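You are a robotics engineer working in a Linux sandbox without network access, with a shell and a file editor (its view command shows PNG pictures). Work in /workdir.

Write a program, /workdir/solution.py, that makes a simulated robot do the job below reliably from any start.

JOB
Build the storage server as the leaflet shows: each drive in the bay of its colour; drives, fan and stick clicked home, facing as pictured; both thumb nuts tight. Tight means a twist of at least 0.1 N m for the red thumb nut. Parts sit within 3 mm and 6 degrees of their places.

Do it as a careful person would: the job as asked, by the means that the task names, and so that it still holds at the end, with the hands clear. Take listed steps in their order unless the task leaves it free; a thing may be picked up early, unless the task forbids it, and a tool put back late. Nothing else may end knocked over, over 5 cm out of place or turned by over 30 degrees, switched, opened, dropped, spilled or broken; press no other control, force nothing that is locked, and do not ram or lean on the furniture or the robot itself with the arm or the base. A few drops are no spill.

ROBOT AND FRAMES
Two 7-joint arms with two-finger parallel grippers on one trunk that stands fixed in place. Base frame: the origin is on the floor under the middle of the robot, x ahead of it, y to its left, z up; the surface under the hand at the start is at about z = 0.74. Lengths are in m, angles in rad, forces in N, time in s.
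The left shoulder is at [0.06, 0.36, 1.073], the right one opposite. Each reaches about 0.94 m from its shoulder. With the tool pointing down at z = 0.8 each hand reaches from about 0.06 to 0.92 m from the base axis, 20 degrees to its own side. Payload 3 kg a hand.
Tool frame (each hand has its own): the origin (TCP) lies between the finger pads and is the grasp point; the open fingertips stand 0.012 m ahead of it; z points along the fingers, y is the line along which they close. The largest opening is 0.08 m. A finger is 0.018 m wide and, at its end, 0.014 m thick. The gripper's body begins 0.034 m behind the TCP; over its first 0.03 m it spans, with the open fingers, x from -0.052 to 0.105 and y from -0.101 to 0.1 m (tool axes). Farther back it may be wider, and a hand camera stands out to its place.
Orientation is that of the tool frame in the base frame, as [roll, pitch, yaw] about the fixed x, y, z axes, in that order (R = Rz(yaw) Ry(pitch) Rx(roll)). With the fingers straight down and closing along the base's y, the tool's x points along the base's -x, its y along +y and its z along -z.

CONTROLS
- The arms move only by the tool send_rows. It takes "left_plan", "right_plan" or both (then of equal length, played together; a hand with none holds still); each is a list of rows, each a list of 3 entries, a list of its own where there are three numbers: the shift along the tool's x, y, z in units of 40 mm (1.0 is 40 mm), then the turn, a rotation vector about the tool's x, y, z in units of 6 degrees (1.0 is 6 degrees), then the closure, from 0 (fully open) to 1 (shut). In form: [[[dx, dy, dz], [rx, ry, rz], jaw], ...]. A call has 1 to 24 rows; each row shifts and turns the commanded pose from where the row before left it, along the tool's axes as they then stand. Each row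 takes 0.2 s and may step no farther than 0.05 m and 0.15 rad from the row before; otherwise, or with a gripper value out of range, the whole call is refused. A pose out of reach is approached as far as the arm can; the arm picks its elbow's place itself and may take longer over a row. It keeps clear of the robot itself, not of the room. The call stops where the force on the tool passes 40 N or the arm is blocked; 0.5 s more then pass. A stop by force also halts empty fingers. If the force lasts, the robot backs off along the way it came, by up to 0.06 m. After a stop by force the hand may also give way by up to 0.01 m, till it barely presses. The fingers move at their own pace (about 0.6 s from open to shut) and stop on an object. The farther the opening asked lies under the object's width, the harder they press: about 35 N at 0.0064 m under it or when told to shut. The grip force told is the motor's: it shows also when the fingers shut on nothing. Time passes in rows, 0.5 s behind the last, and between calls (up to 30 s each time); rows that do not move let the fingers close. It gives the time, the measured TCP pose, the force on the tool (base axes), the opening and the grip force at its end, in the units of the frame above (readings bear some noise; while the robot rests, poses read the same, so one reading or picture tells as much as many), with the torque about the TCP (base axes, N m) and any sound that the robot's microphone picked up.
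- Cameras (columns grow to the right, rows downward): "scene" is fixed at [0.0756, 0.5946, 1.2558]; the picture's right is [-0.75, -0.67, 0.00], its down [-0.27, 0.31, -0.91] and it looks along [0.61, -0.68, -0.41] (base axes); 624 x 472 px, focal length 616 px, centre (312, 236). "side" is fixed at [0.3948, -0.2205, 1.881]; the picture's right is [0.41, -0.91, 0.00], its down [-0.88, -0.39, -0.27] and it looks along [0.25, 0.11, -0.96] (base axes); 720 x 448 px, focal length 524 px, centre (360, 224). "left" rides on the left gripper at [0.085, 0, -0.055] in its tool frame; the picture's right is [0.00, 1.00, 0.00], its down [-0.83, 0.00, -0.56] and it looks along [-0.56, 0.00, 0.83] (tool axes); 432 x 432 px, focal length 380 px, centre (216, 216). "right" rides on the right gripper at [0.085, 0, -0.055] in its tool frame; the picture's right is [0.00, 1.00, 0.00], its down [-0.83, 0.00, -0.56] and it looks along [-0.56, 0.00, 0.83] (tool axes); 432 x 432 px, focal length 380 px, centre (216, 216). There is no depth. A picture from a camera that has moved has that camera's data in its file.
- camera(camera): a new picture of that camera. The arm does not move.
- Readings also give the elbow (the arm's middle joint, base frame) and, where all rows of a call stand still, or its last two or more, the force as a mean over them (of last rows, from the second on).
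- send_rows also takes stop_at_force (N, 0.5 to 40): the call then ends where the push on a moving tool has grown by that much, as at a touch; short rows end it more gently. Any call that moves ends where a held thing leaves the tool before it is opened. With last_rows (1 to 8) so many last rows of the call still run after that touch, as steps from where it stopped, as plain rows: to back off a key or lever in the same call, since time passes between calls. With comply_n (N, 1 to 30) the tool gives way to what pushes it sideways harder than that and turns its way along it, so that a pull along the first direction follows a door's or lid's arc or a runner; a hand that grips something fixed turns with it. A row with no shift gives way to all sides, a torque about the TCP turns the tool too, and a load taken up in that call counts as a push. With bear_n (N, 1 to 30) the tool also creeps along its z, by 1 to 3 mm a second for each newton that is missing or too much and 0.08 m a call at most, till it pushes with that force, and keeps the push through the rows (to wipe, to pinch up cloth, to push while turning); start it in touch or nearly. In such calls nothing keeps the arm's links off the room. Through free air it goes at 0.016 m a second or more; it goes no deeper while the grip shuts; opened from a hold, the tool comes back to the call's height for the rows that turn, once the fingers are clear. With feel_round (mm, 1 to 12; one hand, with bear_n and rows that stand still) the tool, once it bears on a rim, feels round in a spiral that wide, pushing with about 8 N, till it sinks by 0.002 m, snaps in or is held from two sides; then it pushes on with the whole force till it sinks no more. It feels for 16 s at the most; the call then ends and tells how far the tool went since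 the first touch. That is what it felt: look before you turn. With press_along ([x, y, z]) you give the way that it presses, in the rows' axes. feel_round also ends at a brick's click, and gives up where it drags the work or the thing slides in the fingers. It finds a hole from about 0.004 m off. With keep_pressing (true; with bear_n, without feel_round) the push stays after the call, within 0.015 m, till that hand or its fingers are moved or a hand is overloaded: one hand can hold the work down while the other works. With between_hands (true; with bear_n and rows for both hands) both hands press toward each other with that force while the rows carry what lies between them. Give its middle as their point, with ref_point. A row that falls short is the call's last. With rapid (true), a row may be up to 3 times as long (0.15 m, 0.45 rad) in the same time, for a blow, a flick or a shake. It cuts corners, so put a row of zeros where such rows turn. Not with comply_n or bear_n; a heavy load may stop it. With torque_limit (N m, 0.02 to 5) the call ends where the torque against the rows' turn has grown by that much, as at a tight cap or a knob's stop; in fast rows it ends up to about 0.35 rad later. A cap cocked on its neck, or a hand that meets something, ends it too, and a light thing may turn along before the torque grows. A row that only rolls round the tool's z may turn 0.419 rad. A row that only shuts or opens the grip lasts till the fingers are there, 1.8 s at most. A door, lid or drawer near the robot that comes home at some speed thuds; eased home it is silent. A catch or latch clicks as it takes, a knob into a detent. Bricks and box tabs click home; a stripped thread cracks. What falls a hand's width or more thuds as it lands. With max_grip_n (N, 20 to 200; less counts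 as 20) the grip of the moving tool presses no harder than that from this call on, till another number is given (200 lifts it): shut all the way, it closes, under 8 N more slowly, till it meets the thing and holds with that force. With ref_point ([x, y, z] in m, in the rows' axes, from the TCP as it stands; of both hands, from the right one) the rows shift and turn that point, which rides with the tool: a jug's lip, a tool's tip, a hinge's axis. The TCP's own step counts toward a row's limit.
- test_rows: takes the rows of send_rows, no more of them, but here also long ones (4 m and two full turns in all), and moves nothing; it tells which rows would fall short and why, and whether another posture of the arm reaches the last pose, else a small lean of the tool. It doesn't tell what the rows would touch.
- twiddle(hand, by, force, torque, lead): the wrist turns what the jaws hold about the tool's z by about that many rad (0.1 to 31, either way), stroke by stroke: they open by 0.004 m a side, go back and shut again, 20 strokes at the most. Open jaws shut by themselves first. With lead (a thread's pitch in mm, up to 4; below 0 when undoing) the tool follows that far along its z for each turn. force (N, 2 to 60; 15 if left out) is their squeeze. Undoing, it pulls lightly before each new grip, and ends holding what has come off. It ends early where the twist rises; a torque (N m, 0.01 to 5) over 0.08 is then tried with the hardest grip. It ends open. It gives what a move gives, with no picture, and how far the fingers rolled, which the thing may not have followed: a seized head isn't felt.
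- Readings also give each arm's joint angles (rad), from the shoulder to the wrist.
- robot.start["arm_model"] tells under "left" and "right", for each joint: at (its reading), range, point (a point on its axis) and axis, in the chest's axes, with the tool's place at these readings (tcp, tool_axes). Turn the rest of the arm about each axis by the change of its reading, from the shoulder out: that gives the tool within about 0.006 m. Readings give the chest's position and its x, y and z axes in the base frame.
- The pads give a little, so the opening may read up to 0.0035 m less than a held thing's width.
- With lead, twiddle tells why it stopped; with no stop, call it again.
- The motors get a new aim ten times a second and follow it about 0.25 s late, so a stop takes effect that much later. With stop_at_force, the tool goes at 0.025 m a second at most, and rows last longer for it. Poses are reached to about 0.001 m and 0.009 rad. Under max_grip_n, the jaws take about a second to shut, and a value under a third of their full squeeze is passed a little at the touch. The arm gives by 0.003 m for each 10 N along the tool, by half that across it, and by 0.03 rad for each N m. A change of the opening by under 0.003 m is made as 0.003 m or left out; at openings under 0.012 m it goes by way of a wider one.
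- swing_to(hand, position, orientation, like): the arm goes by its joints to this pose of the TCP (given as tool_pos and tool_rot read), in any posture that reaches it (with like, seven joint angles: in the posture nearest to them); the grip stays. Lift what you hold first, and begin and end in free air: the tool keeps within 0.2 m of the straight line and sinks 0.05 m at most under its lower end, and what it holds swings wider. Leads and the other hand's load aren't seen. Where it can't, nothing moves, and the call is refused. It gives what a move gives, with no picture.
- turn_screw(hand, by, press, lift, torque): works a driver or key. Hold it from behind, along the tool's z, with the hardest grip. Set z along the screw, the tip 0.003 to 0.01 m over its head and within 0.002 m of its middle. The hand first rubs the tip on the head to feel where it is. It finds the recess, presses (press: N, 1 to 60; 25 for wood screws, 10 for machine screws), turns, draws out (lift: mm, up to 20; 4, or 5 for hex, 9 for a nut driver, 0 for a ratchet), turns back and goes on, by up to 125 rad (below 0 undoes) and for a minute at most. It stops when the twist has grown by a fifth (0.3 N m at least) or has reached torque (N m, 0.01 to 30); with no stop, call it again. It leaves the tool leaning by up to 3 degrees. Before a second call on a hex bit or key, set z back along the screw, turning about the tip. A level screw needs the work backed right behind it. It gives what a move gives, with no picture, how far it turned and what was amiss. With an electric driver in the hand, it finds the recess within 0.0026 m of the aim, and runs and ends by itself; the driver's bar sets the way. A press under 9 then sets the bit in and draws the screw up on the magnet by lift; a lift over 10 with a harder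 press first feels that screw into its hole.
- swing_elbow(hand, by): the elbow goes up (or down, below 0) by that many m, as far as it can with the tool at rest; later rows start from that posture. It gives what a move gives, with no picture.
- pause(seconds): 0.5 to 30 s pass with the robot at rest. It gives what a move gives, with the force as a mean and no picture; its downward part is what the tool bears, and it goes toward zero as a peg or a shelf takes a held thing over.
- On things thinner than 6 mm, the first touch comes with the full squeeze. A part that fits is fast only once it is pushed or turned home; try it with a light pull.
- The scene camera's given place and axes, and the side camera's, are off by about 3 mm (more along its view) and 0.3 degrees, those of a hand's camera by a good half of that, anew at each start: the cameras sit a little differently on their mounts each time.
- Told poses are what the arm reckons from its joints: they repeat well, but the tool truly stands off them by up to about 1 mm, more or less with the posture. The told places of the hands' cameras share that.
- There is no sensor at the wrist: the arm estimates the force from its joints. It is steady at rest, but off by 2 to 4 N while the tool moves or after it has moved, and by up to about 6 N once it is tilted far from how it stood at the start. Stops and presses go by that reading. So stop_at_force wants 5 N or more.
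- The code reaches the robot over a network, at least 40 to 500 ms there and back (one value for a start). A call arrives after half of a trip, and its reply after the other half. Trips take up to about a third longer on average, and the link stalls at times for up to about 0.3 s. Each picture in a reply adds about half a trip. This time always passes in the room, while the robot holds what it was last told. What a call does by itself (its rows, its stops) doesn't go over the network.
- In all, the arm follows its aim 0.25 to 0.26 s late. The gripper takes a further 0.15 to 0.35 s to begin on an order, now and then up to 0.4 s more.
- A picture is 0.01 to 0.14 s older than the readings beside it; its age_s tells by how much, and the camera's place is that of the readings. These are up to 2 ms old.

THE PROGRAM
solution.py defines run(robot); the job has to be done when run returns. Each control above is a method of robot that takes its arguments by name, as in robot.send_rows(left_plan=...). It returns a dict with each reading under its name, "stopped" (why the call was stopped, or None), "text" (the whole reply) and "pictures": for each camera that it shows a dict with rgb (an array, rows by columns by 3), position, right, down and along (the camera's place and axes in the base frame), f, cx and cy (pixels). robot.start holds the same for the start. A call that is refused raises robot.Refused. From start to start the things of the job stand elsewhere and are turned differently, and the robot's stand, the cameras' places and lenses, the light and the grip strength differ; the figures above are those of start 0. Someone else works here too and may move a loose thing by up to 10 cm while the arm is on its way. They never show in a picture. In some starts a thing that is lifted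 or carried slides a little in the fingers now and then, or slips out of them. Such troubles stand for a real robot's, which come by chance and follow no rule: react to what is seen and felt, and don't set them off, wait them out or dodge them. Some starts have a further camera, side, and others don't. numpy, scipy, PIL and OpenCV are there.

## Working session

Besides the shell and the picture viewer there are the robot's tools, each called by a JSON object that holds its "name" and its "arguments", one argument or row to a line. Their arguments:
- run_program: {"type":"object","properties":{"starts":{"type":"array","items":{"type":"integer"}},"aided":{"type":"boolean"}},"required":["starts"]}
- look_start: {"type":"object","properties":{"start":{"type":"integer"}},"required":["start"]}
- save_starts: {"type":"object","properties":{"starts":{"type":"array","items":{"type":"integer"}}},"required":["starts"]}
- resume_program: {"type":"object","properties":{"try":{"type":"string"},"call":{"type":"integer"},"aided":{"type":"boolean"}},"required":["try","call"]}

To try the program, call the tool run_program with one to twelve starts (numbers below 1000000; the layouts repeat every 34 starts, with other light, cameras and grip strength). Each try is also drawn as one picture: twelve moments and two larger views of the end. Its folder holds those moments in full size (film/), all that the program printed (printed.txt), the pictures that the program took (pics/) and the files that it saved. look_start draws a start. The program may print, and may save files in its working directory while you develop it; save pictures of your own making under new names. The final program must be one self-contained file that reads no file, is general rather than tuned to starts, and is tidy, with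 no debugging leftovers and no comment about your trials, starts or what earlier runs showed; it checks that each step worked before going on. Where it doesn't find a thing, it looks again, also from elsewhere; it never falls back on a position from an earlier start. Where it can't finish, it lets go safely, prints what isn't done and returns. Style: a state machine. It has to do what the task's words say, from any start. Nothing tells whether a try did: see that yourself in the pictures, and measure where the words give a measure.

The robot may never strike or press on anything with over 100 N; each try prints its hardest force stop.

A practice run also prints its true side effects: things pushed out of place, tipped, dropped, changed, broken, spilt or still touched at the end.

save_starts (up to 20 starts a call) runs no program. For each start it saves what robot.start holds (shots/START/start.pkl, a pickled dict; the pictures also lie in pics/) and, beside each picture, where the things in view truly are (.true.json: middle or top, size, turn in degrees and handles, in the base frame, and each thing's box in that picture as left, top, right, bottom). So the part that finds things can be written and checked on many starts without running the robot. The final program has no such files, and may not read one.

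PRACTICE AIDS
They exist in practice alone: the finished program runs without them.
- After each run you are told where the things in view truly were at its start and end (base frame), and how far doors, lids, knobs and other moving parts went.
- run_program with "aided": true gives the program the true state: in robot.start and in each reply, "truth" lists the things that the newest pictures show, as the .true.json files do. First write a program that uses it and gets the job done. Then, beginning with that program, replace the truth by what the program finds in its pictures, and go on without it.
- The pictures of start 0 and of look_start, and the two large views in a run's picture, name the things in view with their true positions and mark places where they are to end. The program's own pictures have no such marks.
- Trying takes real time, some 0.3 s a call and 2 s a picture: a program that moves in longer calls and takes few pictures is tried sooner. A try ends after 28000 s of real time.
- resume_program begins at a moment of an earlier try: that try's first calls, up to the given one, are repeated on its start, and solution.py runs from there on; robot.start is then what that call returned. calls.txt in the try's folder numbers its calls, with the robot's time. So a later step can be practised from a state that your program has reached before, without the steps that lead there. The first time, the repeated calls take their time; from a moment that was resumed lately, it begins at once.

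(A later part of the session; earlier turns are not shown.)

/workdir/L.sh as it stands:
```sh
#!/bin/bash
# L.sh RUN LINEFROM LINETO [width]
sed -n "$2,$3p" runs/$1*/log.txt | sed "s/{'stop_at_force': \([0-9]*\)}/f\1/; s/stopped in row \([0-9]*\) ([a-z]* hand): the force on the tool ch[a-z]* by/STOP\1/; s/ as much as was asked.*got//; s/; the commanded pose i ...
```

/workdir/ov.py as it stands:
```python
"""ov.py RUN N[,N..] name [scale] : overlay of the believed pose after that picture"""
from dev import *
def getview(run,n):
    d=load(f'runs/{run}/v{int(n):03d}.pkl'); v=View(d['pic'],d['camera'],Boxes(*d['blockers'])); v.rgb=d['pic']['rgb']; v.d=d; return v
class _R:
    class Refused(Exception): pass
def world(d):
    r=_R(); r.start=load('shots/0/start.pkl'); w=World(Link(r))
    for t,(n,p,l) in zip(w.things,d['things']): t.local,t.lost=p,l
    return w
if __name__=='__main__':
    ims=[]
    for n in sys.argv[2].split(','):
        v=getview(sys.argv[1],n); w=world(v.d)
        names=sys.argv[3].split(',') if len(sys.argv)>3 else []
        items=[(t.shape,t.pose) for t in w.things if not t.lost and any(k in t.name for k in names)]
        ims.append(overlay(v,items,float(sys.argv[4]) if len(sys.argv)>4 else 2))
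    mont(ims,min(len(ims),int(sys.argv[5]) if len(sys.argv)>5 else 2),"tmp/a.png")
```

```bash
cd /workdir && cat src/c_see.py
```

```text
# ---------------------------------------------------------------- seeing

HUES = {"red": (0, 11), "orange": (24, 11), "yellow": (48, 13), "green": (138, 35), "blue": (214, 22), "purple": (264, 22)}
COLOURS = (*HUES, "dark", "grey", "light", "beige", "any")
RANDOM = np.random.default_rng(0)


def soft(value):
    return 0.5 + 0.5 * np.tanh(value)


def sample(image, pixels):
    """The image's values at these pixel places, of any leading shape."""
    flat = np.float32(pixels).reshape(-1, 2)
    grid = np.resize(flat, (len(flat) // 1024 + 1, 1024, 2))
    values = cv2.remap(image, grid, None, cv2.INTER_LINEAR, borderMode=cv2.BORDER_REPLICATE)
    return values.reshape(-1, *image.shape[2:])[:len(flat)].reshape(*pixels.shape[:-1], *image.shape[2:])


def line_field(image, floor):
    """For each pixel a complex number that grows with an edge's contrast, up to 1, and turns twice as fast as the edge."""
    slope = cv2.Scharr(image, -1, 1, 0, scale=1 / 32) + 1j * cv2.Scharr(image, -1, 0, 1, scale=1 / 32)
    return -(slope ** 2).sum(2) / ((np.abs(slope) ** 2).sum(2) + floor ** 2)


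def camera_pose(picture):
    axes = np.transpose([picture["right"], picture["down"], picture["along"]])
    return frame(picture["position"], Rotation.from_matrix(axes).as_matrix())


class View:
    """A picture with its camera, its colour maps, its gradients and what blocks its sight."""

    def __init__(self, picture, camera, blockers):
        self.camera, self.focal = camera, picture["f"]
        self.centre = np.array([picture["cx"], picture["cy"]]) - 0.5
        self.blockers = blockers
        rgb = cv2.GaussianBlur(np.float32(picture["rgb"]), (0, 0), 0.7) + 4
        self.size = np.array(rgb.shape[1::-1])
        plain = rgb[(np.ptp(rgb, axis=2) < 0.3 * rgb.max(2)) & (rgb.max(2) >= np.percentile(rgb.max(2), 35))]
        if len(plain):
            rgb /= np.median(plain / plain.mean(1, keepdims=True), axis=0) * np.median(plain)
        self.colours = self.colour_maps(rgb)
        self.root = np.sqrt(rgb)
        self.slopes = [cv2.Scharr(self.root, -1, *order, scale=1 / 32) for order in ((1, 0), (0, 1))]

    @property
    def eye(self):
        return self.camera[:3, 3]

    @staticmethod
    def colour_maps(rgb):
        hue, saturation, value = cv2.split(cv2.cvtColor(rgb, cv2.COLOR_RGB2HSV))
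        vivid = soft((saturation - 0.33) / 0.07) * soft((value - 0.22) / 0.06)
        maps = [vivid * soft((width - np.abs((hue - middle + 180) % 360 - 180)) / 4) for middle, width in HUES.values()]
        dark, grey = soft((0.6 - value) / 0.12), soft((0.76 - value) / 0.06)
        red, green, blue = cv2.split(cv2.GaussianBlur(rgb, (0, 0), 1.0))
        warm, light = soft(((red + green) / (2 * blue) - 1.045) / 0.035), (1 - vivid) * (1 - dark)
        return np.dstack([*maps, (1 - vivid) * dark, (1 - vivid) * grey, light, light * warm, np.ones_like(dark)])

    def project(self, points):
        local = (points - self.eye) @ self.camera[:3, :3]
        depth = np.maximum(local[..., 2], 1e-3)
        return self.centre + self.focal * local[..., :2] / depth[..., None], depth

    def rays(self, pixels):
        return np.c_[(pixels - self.centre) / self.focal, np.ones(len(pixels))] @ self.camera[:3, :3].T

    def frames(self, pixels, margin=3):
        return ((pixels > margin) & (pixels < self.size - 1 - margin)).all(-1)

    def colour_at(self, pixels, colours):
        column, row = np.moveaxis(np.clip(np.rint(pixels), 0, self.size - 1).astype(int), -1, 0)
        return self.colours[row, column, colours]

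    def open_depth(self, others):
        """How far the sight is free, for every fourth pixel."""
        columns, rows = np.meshgrid(*(np.arange(0, size + 4, 4) for size in self.size))
        rays = self.rays(np.c_[columns.ravel(), rows.ravel()])
        return Boxes.joined([self.blockers, others.grown(3 * MM)]).hit(self.eye, rays).reshape(rows.shape)

    def reaches(self, pixels, depth, free):
        """Which places lie in the picture, within its free depth."""
        column, row = np.moveaxis(np.rint(np.clip(pixels, 0, self.size) / 4).astype(int), -1, 0)
        return self.frames(pixels) & (free[row, column] > depth - 2 * MM)

    def shows(self, points, normals, blockers):
        """Which surface points lie in the picture, face the camera and are not hidden."""
        shown = self.frames(self.project(points)[0]) & ((unit(self.eye - points) * normals).sum(1) > 0.06)
        shown[shown] = Boxes.joined([self.blockers, blockers]).hit(self.eye, points[shown] - self.eye) > 1
        return shown


class Shape:
    """A thing's model in its own frame, built from parts given in mm."""

    def __init__(self, colour="any", lean=0.15 * DEG):
        self.colour, self.lean = colour, lean
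        self.solid, self.opaque = Boxes(), Boxes()
        self.edges, self.spots = np.zeros((0, 11)), np.zeros((0, 7))

    def middle(self, pose):
        """A level frame in the middle of the thing."""
        corners = self.solid.corners().reshape(-1, 3)
        return frame(place(pose, (corners.min(0) + corners.max(0)) / 2))

    def doubt(self, distance, askew=False):
        """The spread for a thing at rest whose place is known to about this distance."""
        size, lean = np.linalg.norm(self.solid.corners()[..., :2], axis=2).max(), 7 * DEG if askew else self.lean
        return [distance, distance, min(0.02 * size, 1.2 * MM) + lean * size, lean, lean, min(distance / size, 0.2)]

    def upper_spots(self, pose):
        """A choice of the coloured spots that do not face down in this pose, in the base frame."""
        spots = np.c_[place(pose, self.spots[:, :3]), self.spots[:, 3:6] @ pose[:3, :3].T, self.spots[:, 6]]
        spots = spots[(spots[:, 5] > -0.1) & (self.opaque.distance(self.spots[:, :3]) > 0)]
        kinds = [spots[spots[:, 6] == kind] for kind in np.unique(spots[:, 6])]
        return np.concatenate([kind[np.argsort(np.arange(len(kind)) * 0.618 % 1 - 0.6 * kind[:, 5])[:30]]
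                               for kind in kinds if len(kinds) == 1 or COLOURS[int(kind[0, 6])] != "any"])

    def add_edges(self, points, tangents, normal, colour, girth=0.0):
        """Edge points whose colour lies to the left of the tangent, seen from outside."""
        ways = [np.broadcast_to(way, points.shape) for way in (tangents, normal)]
        rest = np.tile([COLOURS.index(colour), girth * MM], (len(points), 1))
        self.edges = np.r_[self.edges, np.hstack([points * MM, *ways, rest])]

    def add_spots(self, points, normal, colour):
        self.spots = np.r_[self.spots, np.c_[points * MM, np.tile([*normal, COLOURS.index(colour)], (len(points), 1))]]

    def line(self, start, end, normal, colour, girth=0.0, trim=0.5):
        way = np.subtract(end, start, dtype=float)
        length = np.linalg.norm(way)
        if length > 2 * trim + 2:
            count = int(1.3 * np.sqrt(length)) + 1
            along = trim + (np.arange(count) + 0.5) / count * (length - 2 * trim)
            self.add_edges(start + along[:, None] * way / length, way / length, normal, colour, girth)

    def quad(self, corners, normal, colour, trim=0.5):
        corners = np.array(corners, float)
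        if np.cross(corners[1] - corners[0], corners[3] - corners[0]) @ normal < 0:
            corners = corners[::-1]
        for start, end in zip(corners, np.roll(corners, -1, 0)):
            self.line(start, end, normal, colour, trim=trim)
        a, b = corners[1] - corners[0], corners[3] - corners[0]
        counts = [int(np.sqrt(np.linalg.norm(side)) / 1.8) + 1 for side in (a, b)]
        self.add_spots(np.array([corners[0] + (i + 0.5) / counts[0] * a + (j + 0.5) / counts[1] * b
                                 for i, j in np.ndindex(*counts)]), normal, colour)

    def face(self, spans, axis, sign, colour, trim=0.5):
        """The face of the box with these spans that looks along an axis."""
        u, v = (axis + 1) % 3, (axis + 2) % 3
        corners = np.full((4, 3), float(spans[axis][int(sign > 0)]))
        corners[:, u], corners[:, v] = np.take(spans[u], [0, 1, 1, 0]), np.take(spans[v], [0, 0, 1, 1])
        self.quad(corners, sign * np.eye(3)[axis], colour, trim)

    def block(self, spans, inset=0.0):
        """Room that the thing takes; less the inset, it also hides what lies behind."""
        self.solid = Boxes.joined([self.solid, Boxes.spanning(spans)])
        if inset is not None:
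            self.opaque = Boxes.joined([self.opaque, Boxes.spanning(spans).grown(-(0.1 + np.array(inset)) * MM)])

    def box(self, x, y, z, colour, trim=0.5, bevel=0.0, clear=False):
        self.block((x, y, z), None if clear else bevel * 0.7)
        outer = np.array([x, y, z], float)
        inner = outer + [bevel, -bevel]
        for axis, sign in itertools.product(range(3), (-1, 1)):
            self.face(np.where(np.arange(3)[:, None] == axis, outer, inner), axis, sign, colour, trim)
        for axis, signs in itertools.product(range(3) if bevel else (), itertools.product((-1, 1), repeat=2)):
            a, b = (sign * np.eye(3)[(axis + k) % 3] for k, sign in zip((1, 2), signs))
            middle, half = inner.mean(1), np.ptp(inner, axis=1) / 2
            ends = [middle + (a + b + sign * np.eye(3)[axis]) * half for sign in (-1, 1)]
            self.quad([ends[0] + bevel * a, ends[1] + bevel * a, ends[1] + bevel * b, ends[0] + bevel * b], unit(a + b), colour)

    def pocket(self, x, y, half, z, wall, colour, mouth):
        """A walled slot round the place x, y."""
        self.box((x - half[0], x + half[0]), (y - half[1], y + half[1]), z, colour)
        self.face([(x - half[0] + wall, x + half[0] - wall), (y - half[1] + wall, y + half[1] - wall), z], 2, 1, mouth)

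    def disc(self, centre, radius, colour, axis=2, sign=1, rim=False):
        normal, u = sign * np.eye(3)[axis], np.eye(3)[(axis + 1) % 3]
        angles = np.linspace(0, 2 * np.pi, 4 * int(1.6 * np.sqrt(radius)) + 4, endpoint=False)[:, None]
        outward = np.cos(angles) * u + np.sin(angles) * np.cross(normal, u)
        self.add_edges(centre + radius * outward, np.cross(normal, outward), normal, colour)
        self.add_spots(centre + 0.55 * radius * outward[::2], normal, colour)
        if rim:
            self.add_edges(centre + radius * outward, np.cross(outward, normal), outward, colour)

    def cylinder(self, x, y, z, radius, colour):
        self.block(((x - radius, x + radius), (y - radius, y + radius), z), (0.32 * radius, 0.32 * radius, 0))
        for sign in (-1, 1):
            self.disc((x, y, z[sign > 0]), radius, colour, sign=sign, rim=sign < 0)
            self.line((x, y, z[sign > 0]), (x, y, z[sign < 0]), (0, 0, 0), colour, girth=radius)


def edges_in_sight(shape, pose, view, others):
    """The points, tangents and colours of those edges that the view shows."""
    edges = shape.edges
    points, tangents, normals = place(pose, edges[:, :3]), edges[:, 3:6] @ pose[:3, :3].T, edges[:, 6:9] @ pose[:3, :3].T
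    to_eye = unit(view.eye - points)
    normals = np.where(edges[:, 10:] > 0, to_eye, normals)
    points = points + edges[:, 10:] * unit(np.cross(tangents, to_eye))
    shown = view.shows(points, normals, Boxes.joined([others, shape.opaque.at(pose)]))
    shown &= np.linalg.norm(np.cross(tangents, to_eye), axis=1) > 0.15
    return points[shown], tangents[shown], edges[shown, 9].astype(int)


def edge_evidence(shape, pose, view, others, about, spread):
    """For each edge point in sight: how it moves across itself with the pose, and the picture's edges near it."""
    points, tangents, colours = edges_in_sight(shape, pose, view, others)
    pixels, depth = view.project(points)
    along = unit(view.project(points + MM * tangents)[0] - pixels)
    outward = np.c_[-along[:, 1], along[:, 0]]
    gradient = np.c_[view.focal * outward, -(outward * (pixels - view.centre)).sum(1)] / depth[:, None]
    gradient = gradient @ view.camera[:3, :3].T @ about[:3, :3]
    moves = np.c_[gradient, np.cross(place(inverse(about), points), gradient)] * spread
    reach = int(np.clip(2.5 * np.linalg.norm(moves, axis=1).max(initial=0), 5, 60))
    offsets = np.arange(-reach, reach + 0.1, 0.5)
    line = pixels[:, None] + offsets[:, None] * outward[:, None]
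    du, dv = (sum(sample(slope, line + side * along[:, None]) for side in (-1.5, 0, 1.5)) / 3 for slope in view.slopes)
    across = np.linalg.norm(du * outward[:, None, :1] + dv * outward[:, None, 1:], axis=2)
    aslant = np.linalg.norm(du * along[:, None, :1] + dv * along[:, None, 1:], axis=2)
    before, here, after = across[:, :-2], across[:, 1:-1], across[:, 2:]
    clear = np.maximum(here - 1.5 * aslant[:, 1:-1], 0) ** 2
    inside = view.colour_at(line[:, 1:-1] - 1.8 * outward[:, None], colours[:, None])
    weights = clear / (clear + 0.02 ** 2) * (0.2 + 0.8 * inside) * (here > before) * (here >= after) * view.frames(line[:, 1:-1], 1)
    places = offsets[1:-1] + 0.25 * np.clip((after - before) / (2 * here - before - after + 1e-9), -1, 1)
    best = np.argsort(-weights * np.exp(-(offsets[1:-1] / reach) ** 2), axis=1)[:, :6]
    return moves, np.take_along_axis(places, best, 1), np.take_along_axis(weights, best, 1)


def anneal(score, width, rounds, count):
    """The best of ever narrower random trials of six unit-spread numbers."""
    elite = np.zeros((1, 6))
    for _ in range(rounds):
        trials = np.r_[elite, elite[RANDOM.integers(len(elite), size=count)] + width * RANDOM.normal(size=(count, 6))]
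        elite = trials[np.argsort(-score(trials, width))[:count // 16]]
        width *= 0.62
    return elite[0]


def fit(shape, pose, views, others, about, spread):
    """Lays the model's edges on those in the pictures. The pose may err by spread in the frame about.

    Returns the pose and the share of the edges that were found."""
    spread, total = np.array(spread), np.zeros(6)
    result, share = pose, 0.0
    for width, rounds in ((1.0, 7), (0.25, 4), (0.05, 0)):
        evidence = [edge_evidence(shape, result, view, others, about, spread) for view in views]
        moves, places, weights = (np.float32(np.concatenate(part)) for part in zip(*evidence))
        if len(moves) < 8:
            return pose, 0.0
        lever = np.linalg.norm(moves, axis=1)
        firmness = 0.004 * len(moves)

        def score(trials, width):
            misses = (np.float32(trials) @ moves.T)[:, None] - places.T
            blur = np.maximum(0.4 * width * lever, 0.9)
            return (weights.T / (1 + (misses / blur) ** 2)).max(1).sum(1) - firmness * ((total + trials) ** 2).sum(1)

        step = anneal(score, width, rounds, 400)
        for _ in range(8):
            misses = places - (moves @ step)[:, None]
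            pull = weights * np.exp(-misses ** 2 / 1.6)
            pull *= pull / (pull.sum(1, keepdims=True) + 1e-9)
            step += np.linalg.solve((moves.T * pull.sum(1)) @ moves + firmness * np.eye(6),
                                    moves.T @ (pull * misses).sum(1) - firmness * (total + step))
        share = float((weights * np.exp(-misses ** 2 / 3)).max(1).mean())
        total += step
        result = about @ twist(total * spread) @ inverse(about) @ pose
    return result, share


def colour_match(spots, turns, places, views, depths, expected=False):
    """How well the pictures bear out a thing's colours, for many poses given by their turns and places.

    Unless the thing is expected there, a colour that is out of sight counts against it."""
    points = spots[:, :3] @ turns.transpose(0, 2, 1) + places[:, None]
    normals = spots[:, 3:6] @ turns.transpose(0, 2, 1)
    colours = spots[:, 6].astype(int)
    agree, seen = np.zeros((2, *points.shape[:2]))
    for view, free in zip(views, depths):
        pixels, depth = view.project(points)
        weight = np.clip(3 * (unit(view.eye - points) * normals).sum(2), 0, 1) * view.reaches(pixels, depth, free)
        agree += weight * view.colour_at(pixels, colours)
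        seen += weight
    kinds = colours[:, None] == np.unique(colours)
    in_sight = np.minimum(seen, 1) @ kinds / kinds.sum(0)
    borne, trust = (agree @ kinds) / (seen @ kinds + 1e-6), in_sight / (in_sight + 0.15) + 1e-6
    if expected:
        return np.exp(np.average(np.log(0.05 + borne), 1, trust)) * trust.max(1)
    return np.exp(np.log(0.05 + borne * trust).mean(1))


def colour_guesses(shape, rest, views, taken, depths):
    """Poses, lying in the way rest, that put the thing's colours where the pictures show them."""
    spots, level = shape.upper_spots(rest), lowest(shape.solid.at(rest)) + 5 * MM
    colour = COLOURS.index(shape.colour)
    anchors = spots[spots[:, 6] == colour]
    anchors = anchors[anchors[:, 5] >= anchors[:, 5].max() - 0.5]

    def match(trials):
        turns = Rotation.from_rotvec(trials[:, 2:] * UP).as_matrix()
        free = taken.distance(np.c_[trials[:, :2], np.full(len(trials), level)]) > 0
        return colour_match(spots, turns, np.c_[trials[:, :2], np.zeros(len(trials))], views, depths) * (1 + free)

    seeds = [np.array([[0.7, 0, 0]])]
    for view, free in zip(views, depths):
        pixels = np.argwhere(view.colours[..., colour] > 0.7)[:, ::-1]
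        if len(pixels):
            pixels = pixels[RANDOM.integers(len(pixels), size=4000)]
            rays, anchor = view.rays(pixels), anchors[RANDOM.integers(len(anchors), size=len(pixels))]
            depth = (anchor[:, 2] - view.eye[2]) / rays[:, 2]
            yaw = RANDOM.uniform(-np.pi, np.pi, len(pixels))
            offset = (anchor[:, 0] + 1j * anchor[:, 1]) * np.exp(1j * yaw)
            trials = np.c_[view.eye[:2] + depth[:, None] * rays[:, :2] - np.c_[offset.real, offset.imag], yaw]
            seeds.append(trials[(depth > 0) & view.reaches(pixels, depth, free)][:1200])
    seeds = np.concatenate(seeds)
    seeds = seeds[np.argsort(-match(seeds))]
    size = np.linalg.norm(spots[:, :2], axis=1).max()
    scale = np.array([0.12 * size + 2 * MM] * 2 + [0.5])
    guesses = []
    while len(seeds) and len(guesses) < 4:
        seed = seeds[0]
        best = seed + scale * anneal(lambda trials, _: match(seed + scale * trials[:, :3]), 1.0, 7, 200)[:3]
        guesses.append(shift(*best[:2]) @ turn(z=best[2]) @ rest)
        seeds = seeds[np.linalg.norm(seeds[:, :2] - seed[:2], axis=1) > 0.6 * size + 5 * MM]
    return guesses


def unexplained(view, colour, known, others, free):
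    """The picture's lines that are no edges of the known things, and its free depth without their patches of this colour."""
    drawn, free = np.zeros((*view.size[::-1], 2), np.float32), free.copy()
    for shape, pose in known:
        points, tangents, _ = edges_in_sight(shape, pose, view, others)
        for start, end in zip(*(view.project(points + side * tangents)[0] for side in (-6 * MM, 6 * MM))):
            doubled = np.exp(2j * np.arctan2(*(end - start)[::-1]))
            cv2.line(drawn, np.int32(start + 0.5), np.int32(end + 0.5), (doubled.real, doubled.imag), 4)
        for pixel, depth in zip(*view.project(place(pose, shape.spots[shape.spots[:, 6] == colour, :3]))):
            cv2.circle(free, np.int32(pixel / 4 + 0.5), int(9 * MM * view.focal / depth / 4) + 1, 0, -1)
    lines = line_field(view.root, 0.02)
    lines = np.dstack([lines.real, lines.imag])
    return lines * ((drawn * unit(lines)).sum(2, keepdims=True) < 0.7), free


def tumbled_guesses(shape, views, depths, known, others):
    """Poses of any lean at which the thing accounts for colours and lines that the known things don't."""
    colour = COLOURS.index(shape.colour)
    lines, depths = zip(*(unexplained(view, colour, known, others, free) for view, free in zip(views, depths)))
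    spots, edges = (RANDOM.permutation(part[shape.opaque.distance(part[:, :3]) > 0])[:count]
                    for part, count in ((shape.spots[shape.spots[:, 6] == colour], 50), (shape.edges, 140)))
    hub, corners = spots[:, :3].mean(0), shape.solid.corners().reshape(-1, 3)
    size = np.linalg.norm(corners - hub, axis=1).max()

    def support(points, normals):
        """For each view: the pixels of these points, and which of them are in sight."""
        for view, free in zip(views, depths):
            pixels, depth = view.project(points)
            yield view, pixels, (((view.eye - points) * normals).sum(-1) > 0.1 * depth) & view.reaches(pixels, depth, free)

    def colouring(points, normals):
        return sum(seen * (view.colour_at(pixels, colour) - 0.5) for view, pixels, seen in support(points, normals))

    def score(turns, places, width):
        turns = turns.as_matrix().transpose(0, 2, 1)
        marks = colouring((spots[:, :3] - hub) @ turns + places[:, None], spots[:, 3:6] @ turns).mean(1)
        points, tangents, blur = (edges[:, :3] - hub) @ turns + places[:, None], edges[:, 3:6] @ turns, 1 + 4 * width
        for field, (view, pixels, seen) in zip(lines, support(points, edges[:, 6:9] @ turns)):
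            u, v = np.moveaxis(unit(view.project(points + MM * tangents)[0] - pixels), -1, 0)
            found = sample(cv2.GaussianBlur(field, (0, 0), blur) * blur, pixels)
            marks += 2 * (seen * (np.clip(found[..., 0] * (u * u - v * v) + found[..., 1] * 2 * u * v, 0, 1) - 0.1)).mean(1)
        sunk = BENCH_Z - ((corners - hub) @ turns[..., 2:]).min((1, 2)) - places[:, 2]
        return marks - np.maximum(sunk / size - 0.2 * width, 0)

    places = [np.array([[0.7, 0, BENCH_Z]])]
    for view in views:
        rays = view.rays(RANDOM.permutation(np.argwhere(view.colours[..., colour] > 0.7)[:, ::-1])[:1500].repeat(10, 0))
        places.append(view.eye + rays * (BENCH_Z + RANDOM.uniform(0, 0.17, (len(rays), 1)) - view.eye[2]) / rays[:, 2:])
    places = np.concatenate(places)
    odds = np.exp(4 * colouring(places, UP))
    places, turns = places[RANDOM.choice(len(places), 8000, p=odds / odds.sum())], Rotation.random(8000, RANDOM)
    places -= turns.apply(RANDOM.choice(spots[:, :3], 8000) - hub)
    brood = 1
    for width in 0.85 ** np.arange(18):
        marks = score(turns, places, width).reshape(-1, brood)
        leaders = (marks.argmax(1) + brood * np.arange(len(marks)))[np.argsort(-marks.max(1))[:int(12 + 500 * width ** 3)]]
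        guesses = [frame(places[leader], turns[leader].as_matrix()) @ shift(*-hub) for leader in leaders[:5]]
        brood = 3000 // len(leaders)
        noise = width * RANDOM.normal(size=(len(leaders) * brood, 6)) * np.tile(np.linspace(0, 1, brood), len(leaders))[:, None]
        turns, places = Rotation.from_rotvec(0.3 * noise[:, :3]) * turns[leaders.repeat(brood)], places[leaders.repeat(brood)] + 0.08 * size * noise[:, 3:]
    return guesses


def outline_guesses(shape, yaws, views, depths):
    """Poses that put the thing's lowest edges on straight lines of the bench top as seen from above."""
    cell = 2.5 * MM
    grid = np.stack(np.meshgrid(np.arange(0.35, 1.2, cell), np.arange(-0.85, 0.7, cell), [BENCH_Z + 2 * MM], indexing="ij"), -1)[:, :, 0]
    lines, seen = 0j, 1e-3
    for view, free in zip(views, depths):
        pixels, depth = view.project(grid)
        shown = cv2.erode(np.uint8(view.reaches(pixels, depth, free)), np.ones((5, 5)))
        lines, seen = lines - shown * line_field(sample(view.root, pixels), 0.01).conj(), seen + shown
    lines = lines / seen
    edges = shape.edges[(np.abs(shape.edges[:, 2]) < 5 * MM) & (np.abs(shape.edges[:, 5]) < 0.1)]
    points, tangents = edges[:, 0] + 1j * edges[:, 1], edges[:, 3] + 1j * edges[:, 4]
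    reach = int(np.abs(points).max() / cell) + 1
    scores = []
    for yaw in yaws:
        cells = np.rint(points * np.exp(1j * yaw) / cell) + reach * (1 + 1j)
        pattern = np.zeros((2 * reach + 1,) * 2, complex)
        np.add.at(pattern, (cells.real.astype(int), cells.imag.astype(int)), (tangents * np.exp(1j * yaw)) ** 2)
        scores.append(sum(cv2.filter2D(np.float32(part(lines)), -1, np.float32(part(pattern)), borderType=cv2.BORDER_CONSTANT)
                          for part in (np.real, np.imag)))
    best, which = np.max(scores, 0), np.argmax(scores, 0)
    peaks = np.argwhere(best == cv2.dilate(best, np.ones((15, 15))))
    peaks = sorted(map(tuple, peaks), key=lambda peak: -best[peak])[:5]
    return [shift(*grid[peak][:2], BENCH_Z) @ turn(z=yaws[which[peak]]) for peak in peaks]


def best_fit(shape, guesses, views, others, depths, expected, fallen):
    """Fits the likeliest guesses. Returns the best pose and its mark from 0 to 1."""
    def likeness(pose):
        return colour_match(shape.upper_spots(pose), np.eye(3)[None], np.zeros((1, 3)), views, depths, expected)[0]

    ranked = sorted(((likeness(pose), pose) for pose in guesses), key=lambda guess: -guess[0])
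    results = [(None, 0.0)]
    for (value, guess), askew in itertools.product(ranked[:5], {False, fallen}):
        if value > 0.8 * ranked[0][0]:
            pose, share = fit(shape, guess, views, others, shape.middle(guess), shape.doubt(5 * MM, askew))
            results.append((pose, float(np.sqrt(likeness(pose) * share)) - 0.05 * askew))
    return max(results, key=lambda result: result[1])
```

```bash
cd /workdir && for r in runs/040*; do echo "$r: $(grep -n TROUBLE $r/log.txt | grep -v 'slipped out' | sed 's/TROUBLE //' | tr '\n' ';' | cut -c1-300)"; done
```

```text
runs/040_start1086: 
runs/040_start1087: 
runs/040_start1088: 332:no way to take the dust filter;335:no way to take the dust filter;338:no way to take the dust filter;341:no way to take the dust filter;344:no way to take the dust filter;347:no way to take the dust filter;350:no way to take the dust filter;
runs/040_start1089: 303:no way to take the yellow drive;307:no way to take the yellow drive;310:no way to take the yellow drive;313:no way to take the yellow drive;316:no way to take the yellow drive;319:no way to take the yellow drive;322:no way to take the yellow drive;325:no way to take the yellow drive;471:not foun
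runs/040_start1090: 
runs/040_start1091: 157:the blue drive is stuck;344:the left hand missed the fan;487:the dust filter is stuck;
runs/040_start1092: 
runs/040_start1093: 267:the left hand missed the fan;
runs/040_start1094: 283:the left hand missed the fan;659:the lid did not reach its place;
runs/040_start1095: 
runs/040_start1096: 
runs/040_start1097: 
```

```bash
cd /workdir && ./L.sh 040*1093 238 300 170; echo; ./L.sh 040*1094 258 286 170
```

```text
 gauge red drive 0.72 (665.1,-80.5,68.0 h-89.8 l0.0) d[-0.4 -0. -0.2][-0. 0.3 -0. ]
 refine chassis 0.64 (664.6,-128.4,0.7 h-89.9 l0.2) d[-0.4 -0.3 0.1][-0. -0. 0.]
INSERT red drive
 #142 t435 l 24 f9 p[664.4 -79.6 117.3] F[0.8 1.9 7.3] gap69.9/28 
 #143 t439 l 15 f34 p[664.4 -80.3 115.4] F[-8.3 8.5 27.7] gap69.9/35 heard: snap
 #144 t441 l 2 p[664.4 -80. 115.4] F[2.2 -0.5 1.8] gap73.9/0 
 #145 t443 l 9 p[664.5 -80.6 170.8] F[2.9 -0.8 -0.5] gap73.9/0 
CHECK red drive
 refine chassis 0.63 (664.8,-128.6,0.5 h-89.9 l0.2) d[0.3 0.2 -0.2][0. -0. 0.]
 locate red drive True [0.85] (664.8,-81.0,28.7 h-89.8 l0.4) d[0.4 -0. 0.3][-0.1 0.5 0.1]
CHOOSE 
 plan fan relay left cost2.27 tool(856.8,237.2,29.6 h58.3 l27.3) goalFalse via (690.5,39.4,276.0 h120.6 l62.0) tool(678.9,-19.5,308.0 h-180.0 l62.0)
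PICK fan
 #147 t448 l 14 p[856.6 236.3 192.7] F[2.7 -0.7 0.4] gap80.0/0 
 locate fan True [0.89] (839.8,208.9,18.3 h28.5 l86.8) d[1.1 0.2 -1.5][0.2 -0.5 0.7]
 #149 t454 l 13 f10 p[857.4 236.4 70.2] F[2.2 1.5 1.8] gap80.0/0 
 locate fan True [0.87] (840.3,209.0,17.3 h26.4 l87.4) d[-1. 0.5 0.4][0. 0.6 -0.3]
 #151 t456 l 4 f8 p[859. 234.4 48.4] F[0.2 -0.1 0.6] gap80.0/0 
 #152 t459 l 14 f5 p[860. 235. 40.] F[-0.2 -0.2 4.7] gap80.0/0 
 #153 t463 l 17 f34 p[854.4 237.5 40.1] F[-0.1 0.2 19.8] gap80.0/1 
 #154 t467 l 15 f34 p[853.7 237.8 40.2] F[1.7 -0.6 35.1] gap80.0/0 
 #155 t470 l 17 f34 p[851.4 239.9 39.7] F[1.5 0. 5.2] gap80.0/0 stopped in row 15 (left hand): the force on the tool passed its limit at 44 N (the readings are from after
 #156 t473 l 14 f34 p[849.7 240.7 40.4] F[-1.8 0.6 19.7] gap80.0/0 
 #157 t475 l 2 p[850.4 240.3 41.2] F[1.2 0.6 18.6] gap74.9/10 
 #158 t477 l 2 p[850. 240.4 41.6] F[2.6 0.5 1.3] gap80.0/0 
TROUBLE the left hand missed the fan
RECOVER fan
 #159 t480 l 13 p[847.1 244.2 179.4] F[2.5 0.9 1. ] gap80.0/0 
CHOOSE 
 plan fan relay left cost2.36 tool(856.8,235.9,29.8 h58.3 l27.5) goalFalse via (690.5,39.4,276.0 h120.6 l62.0) tool(678.9,-19.5,308.0 h180.0 l62.0)
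PICK fan
 #160 t482 l 2 p[856.4 235.7 191.8] F[0.7 -0.6 0. ] gap80.0/0 
 locate fan True [0.9] (829.1,215.2,19.9 h49.6 l85.0) d[2.2 -12.9 -0.5][-1.2 -2.3 -0.9]
CHOOSE 
 plan fan relay left cost1.41 tool(850.9,249.9,30.4 h57.7 l25.1) goalFalse via (691.8,45.9,272.5 h120.6 l62.0) tool(679.2,-18.2,307.3 h180.0 l62.0)
PICK fan
 #162 t484 l 1 p[849.7 249.5 191.1] F[0.8 0. -0.1] gap80.0/0 
 locate fan True [0.88] (829.0,214.9,19.3 h49.8 l85.4) d[-0.6 0. -0.2][0. 0.4 -0.1]
 #164 t490 l 13 f10 p[850.4 249.5 69.7] F[1.2 0.3 2.4] gap80.0/0 
 locate fan True [0.88] (829.5,214.8,18.3 h54.7 l85.9) d[-1. 0.5 0.2][-0. 0.5 -0.4]
 #166 t492 l 4 f8 p[853.4 249.8 48.7] F[2.2 -1.5 3.7] gap80.0/0 
 #167 t496 l 14 f5 p[854.3 248.7 40.4] F[2.6 1.2 2.3] gap80.0/1 STOP14
 #168 t500 l 17 f34 p[846.7 251.1 29.9] F[2.7 -0.7 3.1] gap80.0/0 
 #169 t501 l 2 p[846.8 251. 29.7] F[3.1 -0.2 4.3] gap79.4/34 
 #170 t503 l 8 f25 p[847.3 252. 40.8] F[0.4 -0.3 -1. ] gap79.4/33 
HAND_OVER fan
 #171 t507 l 14 p[847. 252.2 204.2] F[1.2 -0.2 -0.8] gap79.4/33 
 #172 t512 l 24 p[766.7 140.8 251.3] F[0.6 -0.9 -0.4] gap79.4/34 
 #173 t517 l 24 p[683.3 24.8 299.7] F[2.9 0.5 -0.1] gap79.4/34 
 #174 t518 l 1 p[679.8 20.2 301.8] F[2.5 1.2 0.2] gap79.4/33 
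 gauge fan 0.65 (691.6,46.1,272.2 h120.8 l62.3) d[0.3 -0.1 0.4][-0. -0.3 -0.2]
 #176 t522 r 17 p[668. -69.9 334. ] F[1.7 2.6 -2.2] gap37.0/0 
 #178 t526 r 7 f8 p[677.5 -17.7 306.7] F[3.3 3.2 -2.5] gap37.0/0 
 #179 t527 r 2 p[677.2 -18. 306. ] F[2.6 2.8 -3. ] gap25.1/28 

 #153 t471 l 24 f9 p[612.9 70.3 117.7] F[1.4 1.1 0.6] gap70.2/33 STOP24
 #154 t475 l 15 f34 p[613.6 70.9 116.4] F[-5.7 4.9 24.7] gap70.2/33 heard: snap
 #155 t477 l 2 p[613.5 70.8 116.4] F[1.7 0.9 2.8] gap74.0/0 
 #156 t480 l 9 p[612.5 71.1 175. ] F[0.6 0.9 -0.1] gap74.0/0 
CHECK red drive
 refine chassis 0.65 (610.7,22.2,-0.2 h-92.0 l0.2) d[0.1 -0.1 -0.1][-0. 0.1 -0. ]
 locate red drive True [0.87] (612.4,69.4,28.0 h-92.4 l0.2) d[0.8 -0. 0.3][-0. 0.1 -0.3]
CHOOSE 
 plan fan relay left cost0.26 tool(787.0,387.7,27.1 h-142.9 l6.0) goalFalse via (680.0,34.5,263.1 h90.0 l45.0) tool(680.0,-13.6,311.2 h180.0 l45.0)
PICK fan
 #158 t486 l 24 p[787.6 388.2 189.7] F[1. 0. 0.9] gap79.9/0 
 locate fan True [0.91] (755.7,361.0,20.9 h39.0 l84.0) d[0.1 2.4 -0.3][-0.3 0. -0.2]
 #160 t492 l 13 f10 p[789. 385.2 68.1] F[1. 2.1 0.2] gap79.9/0 
 locate fan True [0.88] (755.4,361.3,19.8 h37.5 l84.7) d[-1. -0.4 -0. ][0. 0.7 0.2]
 #162 t495 l 4 f8 p[787.9 389. 45.4] F[-0.1 0.5 1.5] gap79.9/0 
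 #163 t498 l 13 f5 p[788.2 388.6 37. ] F[0.8 1. 5.3] gap79.9/0 
 #164 t502 l 17 f34 p[792.9 382.4 36.7] F[-1.2 0.2 19.7] gap79.9/0 
 #165 t506 l 16 f34 p[795.1 381.8 35.7] F[-4.4 3.4 33.6] gap79.9/0 
 #166 t509 l 15 f34 p[797. 381.6 36.5] F[-1.6 1.5 5.8] gap79.9/0 stopped in row 14 (left hand): the force on the tool passed its limit at 43 N (the readings are from afte
 #167 t513 l 16 f34 p[796.2 378. 36.9] F[-2.4 2.8 21.1] gap79.9/0 
 #168 t514 l 2 p[797.1 379.2 37.8] F[0.1 1.7 3.3] gap71.8/0 stopped in row 2 (left hand): the force on the tool passed its limit at 40 N (the readings are from after the 
 #169 t516 l 2 p[797.3 379.2 37.7] F[1.2 1.6 0. ] gap79.9/0 
TROUBLE the left hand missed the fan
RECOVER fan
 #170 t519 l 13 p[796.8 378.3 188.1] F[0.6 2.9 -0.6] gap79.9/0 
CHOOSE 
```

```bash
cd /workdir && ./L.sh 040*1094 632 700 170; echo; ./L.sh 040*1091 119 175 150
```

```text
 refine chassis 0.5 (611.0,22.4,0.5 h-92.0 l0.2) d[-0.5 -1.9 -0.6][-0.1 -0.1 -0.2]
CHOOSE 
 plan lid seat right cost0.32 tool(805.9,-318.6,22.2 h-25.3 l0.1) goal(610.8,22.1,133.0 h-92.0 l0.2) 
PICK lid
 #395 t1141 l 19 p[452.4 500.9 380.1] F[0.1 1.5 1. ] gap0.0/31 
 #396 t1146 r 24 p[778.3 -332. 202.5] F[0.8 -0.2 -1.6] gap35.9/0 
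 #397 t1148 r 2 p[804.7 -318.6 187.9] F[0. 2.5 -0.6] gap35.9/0 
 locate lid True [0.84] (805.7,-319.4,0.2 h-25.3 l0.1) d[0.2 -0.8 0. ][0. -0. 0.]
 #399 t1154 r 13 f10 p[806.2 -319.8 62.8] F[0.6 0.2 0.9] gap35.9/0 
 locate lid True [0.7] (804.7,-319.3,0.2 h-25.3 l0.1) d[-1. -0.4 -0. ][-0. 0. 0.]
 #401 t1157 r 6 f10 p[805.6 -319.8 22.5] F[0.6 1.3 -0.3] gap35.9/0 
 #402 t1159 r 2 p[805.5 -319.9 22.5] F[0.9 0.4 0. ] gap15.9/34 
 #403 t1161 r 8 f25 p[805.3 -319.8 34.3] F[1.1 1. -4. ] gap15.9/33 
CARRY lid
 #404 t1167 r 24 p[770.9 -177.8 61.9] F[1.7 0. -3.3] gap15.9/34 
 #405 t1172 r 24 p[691.8 -39.7 177.3] F[1.7 2.2 -4.9] gap15.9/34 
 #406 t1175 r 10 p[611.7 19.9 190.8] F[1.2 1.5 -4.2] gap15.9/34 
 gauge lid 0.64 (611.7,18.2,171.3 h-91.9 l0.0) d[2.8 0.3 2.7][-0.1 0.1 0. ]
 #408 t1177 r 4 f8 p[610.8 24. 168.5] F[0.1 0.5 -4.7] gap15.9/34 
 gauge lid 0.64 (610.9,22.4,148.8 h-92.0 l0.0) d[0. 0. 0.][-0. -0. -0.]
INSERT lid
 #410 t1180 r 12 f9 p[611. 24.2 166.7] F[-0.2 0.5 -4.8] gap15.9/33 STOP8
 #411 t1184 r 2 {'bear_n': 8, 'feel_round': 5} p[610.5 22.5 160.6] F[-0.6 0.9 -2.3] gap15.9/34 the right tool went since the first touch: [-0.0002, -0.0015, -0.006] | sto
TROUBLE the lid did not reach its place
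RECOVER lid
 #412 t1186 r 8 p[610.6 22.3 198.9] F[2.9 0.5 -5. ] gap15.9/34 
CHOOSE 
 plan lid seat right cost0.00 tool(610.6,22.3,198.9 h-92.9 l0.9) goal(610.8,22.1,133.0 h-92.0 l0.2) 
CARRY lid
 #413 t1188 r 2 f12 p[611.1 24.2 190.8] F[0.8 1.8 -3.6] gap15.9/33 
 gauge lid 0.63 (611.3,21.6,171.3 h-91.9 l0.0) d[0.2 -0. 0.1][-0.1 -0.8 0. ]
 #415 t1190 r 4 f8 p[609.9 24. 168.7] F[0.9 1. -3.2] gap15.9/34 
 gauge lid 0.64 (610.2,22.6,148.8 h-92.4 l0.0) d[0.1 -0. 0. ][0. -0.1 -0. ]
INSERT lid
 #417 t1192 r 12 f9 p[610.6 23.6 166.5] F[-0.6 -0.1 -3.5] gap15.9/34 STOP7
 #418 t1197 r 2 {'bear_n': 8, 'feel_round': 5} p[612.1 21.7 154.3] F[0.4 1.1 -3.8] gap15.9/33 the right tool went since the first touch: [0.0014, -0.0022, -0.0121] | stop
 #419 t1198 r 2 p[612.2 21.8 154.4] F[0.4 1.2 -1. ] gap20.0/0 
 #420 t1200 r 7 p[611.9 21.8 187.7] F[2.5 -0.3 -1.2] gap20.0/0 
CHECK lid
Traceback (most recent call last):
 File "solution.py", line 2384, in run
 try: b.run()
 ~~~~~^^
 File "solution.py", line 1796, in run
 state = getattr(self, state.name.lower())()
 File "solution.py", line 2355, in g
 try: r = f(self)
 ~^^^^^^
 File "solution.py", line 2254, in check
 seen = thing not in world.panels and world.locate(thing, views)
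 ~~~~~~~~~~~~^^^^^^^^^^^^^^
 File "solution.py", line 2341, in g
 before = thing.pose; _marks.clear(); t = time.time(); r = f(self, thing, views, *a, **k)
 ~^^^^^^^^^^^^^^^^^^^^^^^^^^^^^
 File "solution.py", line 1287, in locate
 match = best_fit(thing.shape, guesses, views, others, depths, rank == 0, thing.fallen)
 File "solution.py", line 2336, in best_fit
 p, m = _bf(shape, guesses, *a, **k); _marks.append(round(m, 2)); return p, m
 ~~~^^^^^^^^^^^^^^^^^^^^^^^^^
 File "solution.py", line 795, in best_fit
 results.append((pose, float(np.sqrt(likeness(pose) * share)) - 0.05 * askew))
 ~~~~~^~~~~~~

 #68 t216 l 20 p[684.1 223.6 143.6] F[-1.1 -0.3 -0.3] gap61.9/0 stopped in row 12 (left hand): the held thing left the tool
TROUBLE the blue drive slipped out
RECOVER blue drive
 #69 t218 l 2 p[684. 223.6 143.3] F[-1. -0.2 -0.5] gap73.9/0 
 #70 t220 l 8 p[683.9 223.4 187.4] F[0.8 0.5 0.4] gap73.9/0 
CHOOSE 
SURVEY 
 #71 t225 l 23 p[548.7 350.1 411.1] F[1.2 0.2 0.9] gap80.0/0 
 #73 t228 l 9 p[547.4 89.6 411.4] F[-0.5 1.2 2. ] gap80.0/0 
 #75 t233 l 24 p[486.1 349.5 391.5] F[-0.4 -0.3 0.9] gap80.0/0 
 #76 t237 l 14 p[450.8 501. 379.5] F[-0.2 -1.5 0.2] gap80.0/0 
 #77 t238 l swing_to {'position': [0.4508, 0.501, 1.1195], 'orientation': [3.14, 0.0, 3.136], 'like': [-0.34541375976056804, -0.43840861582948454, 0.0
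 #78 t244 r 24 p[511.4 -277.6 399.9] F[-0.4 0.9 0. ] gap80.0/0 
 #79 t247 r 14 p[547.2 -149.9 411.2] F[-1.4 0.5 0.3] gap80.0/0 
 #81 t250 r 8 p[578.6 -364.4 411.5] F[-2.2 1. 1.6] gap80.0/0 
 locate blue drive True [0.28, 0.57, 0.3, 0.32, 0.32, 0.42, 0.0, 0.19, 0.0, 0.0, 0.0, 0.78] (638.3,237.2,7.3 h-90.7 l32.3) d[-13.6 -45.6 -50. ][-0.2 3
CHOOSE 
 plan blue drive seat right cost3.13 tool(663.3,187.8,84.9 h-172.3 l35.4) goal(617.8,-126.5,28.6 h-89.8 l0.2) 
PICK blue drive
 #83 t269 r 24 p[631. -24.5 290.2] F[-0.9 -0.9 0.7] gap19.4/0 
 #84 t273 r 15 p[664.4 187.5 214.9] F[1.2 0.3 1.2] gap19.4/0 
 locate blue drive True [0.81, 0.7, 0.28, 0.36, 0.36, 0.55, 0.0, 0.0, 0.0, 0.0, 0.0] (639.3,238.7,8.5 h-90.2 l32.4) d[-2. 1. 0.3][0.3 0.1 0.4]
 #86 t284 r 18 f10 p[663.8 168.1 119. ] F[0.3 0.2 0.2] gap19.4/0 
 locate blue drive True [0.76, 0.48, 0.32, 0.29, 0.31, 0.29, 0.0, 0.0, 0.0, 0.0, 0.0] (640.1,237.9,8.1 h-90.1 l32.2) d[0.9 0.8 -0. ][0.6 -0.2 0.1]
 #88 t290 r 6 f10 p[663.3 187.8 86.6] F[0.7 -0.6 0.8] gap19.4/0 
 #89 t291 r 2 p[663.9 188.4 86.6] F[0.4 -1.2 0.7] gap15.0/29 
DROP blue drive (640.6,238.0,8.0 h-90.1 l32.2)
 #90 t294 r 8 p[663.8 188.5 89.1] F[-0.5 -0.3 0.5] gap23.0/0 
 #91 t295 r 3 p[664.3 187.8 89.3] F[1.2 -2.8 1.3] gap14.8/24 
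 #92 t296 r 3 f8 p[664.4 187.6 89.1] F[0.2 -5.7 4.5] gap14.8/24 
 #93 t298 r 2 p[664.2 187.6 89.1] F[0.5 -0.1 0.7] gap18.8/0 
 #94 t301 r 11 p[664.3 187.2 203.7] F[1.1 -0.8 0.8] gap18.8/0 
TROUBLE the blue drive is stuck
RECOVER blue drive
CHOOSE 
 plan blue drive seat right cost3.31 tool(664.2,187.9,88.7 h-172.5 l34.8) goal(617.8,-126.5,28.6 h-89.8 l0.2) 
PICK blue drive
 #95 t303 r 2 p[664.2 187.8 206.2] F[0.9 -0.3 1.1] gap18.8/0 
 locate blue drive True [0.81, 0.74, 0.23, 0.23, 0.35, 0.3, 0.0, 0.0, 0.0, 0.0, 0.0] (639.8,238.2,9.4 h-90.2 l32.3) d[-0.2 -1.5 -1.4][-0.8 0.1 -0.2]
 #97 t314 r 17 f10 p[663.2 167.9 121.2] F[0.1 -1. -0.7] gap18.8/0 
 locate blue drive True [0.75, 0.24, 0.31, 0.46, 0.35, 0.26, 0.0, 0.0, 0.0, 0.0, 0.0] (640.2,237.9,8.0 h-90.0 l32.3) d[1. 0.4 -1. ][0.2 -0. 0.1]
 #99 t320 r 6 f10 p[664.6 188.4 85.8] F[0.4 -0.1 0.7] gap18.8/0 
 #100 t321 r 2 p[664.7 188.4 86.1] F[-0.1 -0.2 1.7] gap15.0/26 
 #101 t323 r 8 f25 p[664.2 188.5 97.3] F[-0.2 -0.5 -1.8] gap15.0/25 
CARRY blue drive
 #102 t327 r 16 p[663.2 129.5 222.7] F[-1.4 0.8 -2.2] gap15.0/26 
 #103 t338 r 24 f12 p[685.7 -85.5 188.7] F[-1.1 0.4 -0.9] gap15.0/26 
 #104 t341 r 7 f12 p[644.3 -126.7 187.8] F[-1.8 1.2 -0.9] gap15.0/25 
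```

```bash
cd /workdir && grep -h "gauge lid" runs/0{37,38,39,40}*/log.txt | awk 'NR%2==1' | cut -c7-120 | head -60; python ov.py 040_start1094 407,409 lid 2 2
```

```text
gauge lid 0.63  (615.8,-33.0,177.3 h-90.8 l0.0) d[1.  0.1 1.3][-0.2  0.2 -0.4] 0.2s
gauge lid 0.62  (618.6,-182.1,176.6 h-93.4 l0.0) d[2.1 0.  1.7][-0.2 -0.  -0.1] 0.2s
gauge lid 0.66  (625.6,13.7,177.5 h-87.8 l0.0) d[1.6 0.2 1.4][-0.3  0.   0.1] 0.2s
gauge lid 0.63  (614.1,-124.8,176.4 h-90.4 l0.0) d[2.2 0.3 1.9][-0.2 -0.   0. ] 0.2s
gauge lid 0.54  (662.8,-80.3,176.0 h-92.0 l0.0) d[0.5 0.2 0.2][-0.1 -0.6 -0.3] 0.2s
gauge lid 0.65  (664.8,-80.2,175.8 h-89.4 l0.0) d[ 1.8 -0.5 -0.1][-0.5 -0.1  0. ] 0.2s
gauge lid 0.64  (613.6,-79.4,178.7 h-89.4 l0.0) d[1.8 0.2 2.3][-0.5 -0.  -0.2] 0.2s
gauge lid 0.56  (609.0,17.1,174.7 h-88.9 l0.0) d[ 1.2 -0.3  0.1][-0.4 -1.1  0.5] 0.2s
gauge lid 0.69  (616.9,-84.6,176.5 h-93.0 l0.0) d[ 2.1 -0.1  1.9][ 0.5 -0.   0.1] 0.5s
gauge lid 0.63  (616.5,-27.0,179.7 h91.0 l0.0) d[-1.6 -0.3  1.8][ 0.2  0.2 -0. ] 0.5s
gauge lid 0.5  (667.4,-183.3,177.1 h-92.4 l0.0) d[1.5 0.6 0.1][ 0.7 -1.  -0.8] 0.3s
gauge lid 0.63  (617.6,-129.3,163.8 h90.6 l0.0) d[-0.4 -0.2  3.1][-0.1 -0.3  0. ] 0.2s
gauge lid 0.6  (664.8,-78.6,161.6 h-89.3 l0.0) d[2.1 0.  1.6][ 0.2 -0.4  0.1] 0.3s
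gauge lid 0.61  (667.6,-82.5,178.7 h-89.8 l0.0) d[1.8 0.1 2.1][-0.   0.2  0. ] 0.2s
gauge lid 0.71  (668.5,-128.1,157.4 h-85.7 l0.5) d[ 0.6 -0.  -0.5][-0.1 -0.7  0.2] 0.3s
gauge lid 0.15  (615.4,-26.9,161.0 h-89.7 l0.0) d[ 0.1  0.1 -0. ][-0.1  0.2  0.6] 0.3s
gauge lid 0.18  (615.4,-26.1,160.7 h-89.8 l0.0) d[ 0.1 -0.2 -0. ][ 0.1  0.  -0.1] 0.3s
gauge lid 0.6  (667.4,-74.5,157.2 h-89.2 l0.0) d[ 1.9 -0.4 -0.2][-0.2  0.2 -0.1] 0.2s
gauge lid 0.62  (618.7,-33.3,162.1 h-90.4 l0.0) d[2.  0.2 1.6][-0.3 -0.4 -0.1] 0.3s
gauge lid 0.6  (617.7,17.9,162.8 h-85.1 l0.0) d[1.6 0.  1.8][-0.2  0.3  0.1] 0.3s
gauge lid 0.57  (615.6,-82.2,160.3 h-87.5 l1.0) d[ 1.2 -0.2  0.3][-0.2 -1.2  0.4] 0.2s
gauge lid 0.66  (669.6,-138.0,158.7 h-91.5 l0.0) d[2.8 0.1 0.1][-0.5 -0.3 -0.4] 0.2s
gauge lid 0.67  (665.4,-130.7,163.2 h-89.4 l0.0) d[2.3 0.1 1.8][-0.1  0.1  0.1] 0.3s
gauge lid 0.56  (666.1,-128.6,170.6 h-90.3 l0.1) d[ 1.4 -0.4  0.4][-0.4 -1.2  0.4] 0.6s
gauge lid 0.63  (615.5,-127.6,171.2 h-86.2 l0.0) d[ 1.7 -0.3  1.8][ 0.3  0.1 -0.1] 0.2s
gauge lid 0.63  (667.8,-132.6,169.5 h-92.6 l0.0) d[1.1 0.2 2.1][-0.2  0.4 -0.2] 0.2s
gauge lid 0.56  (665.3,-133.4,168.5 h-84.1 l1.0) d[ 1.3 -0.4  0.1][-0.4 -1.2  0.7] 0.2s
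gauge lid 0.51  (616.3,-30.7,169.6 h-89.3 l1.2) d[ 1.4 -0.4  0.1][-0.7 -1.3  0.4] 0.3s
gauge lid 0.5  (618.3,-79.5,166.1 h-89.0 l0.2) d[ 1.6 -0.3  0.1][-0.4 -1.1  0.5] 0.3s
gauge lid 0.61  (616.0,-179.5,168.4 h-95.5 l0.0) d[ 1.5 -0.   1.5][ 0.2 -0.2 -0.1] 0.4s
gauge lid 0.69  (664.3,-132.3,175.8 h-89.8 l0.0) d[ 2.1 -0.   1.2][-0.2 -0.1  0. ] 0.2s
gauge lid 0.64  (611.7,18.2,171.3 h-91.9 l0.0) d[2.8 0.3 2.7][-0.1  0.1  0. ] 0.2s
gauge lid 0.63  (611.3,21.6,171.3 h-91.9 l0.0) d[ 0.2 -0.   0.1][-0.1 -0.8  0. ] 0.4s
gauge lid 0.64  (619.4,-78.7,170.1 h-92.9 l0.0) d[ 1.3 -0.   1.8][0.1 0.1 0.4] 0.3s
gauge lid 0.67  (618.8,18.8,171.1 h-90.2 l0.0) d[1.2 0.  2.2][ 0.1 -0.2  0.3] 0.2s
gauge lid 0.6  (667.6,-78.6,167.6 h-89.3 l0.0) d[0.5 0.1 0.2][-0.1 -0.3 -0.2] 0.2s
```

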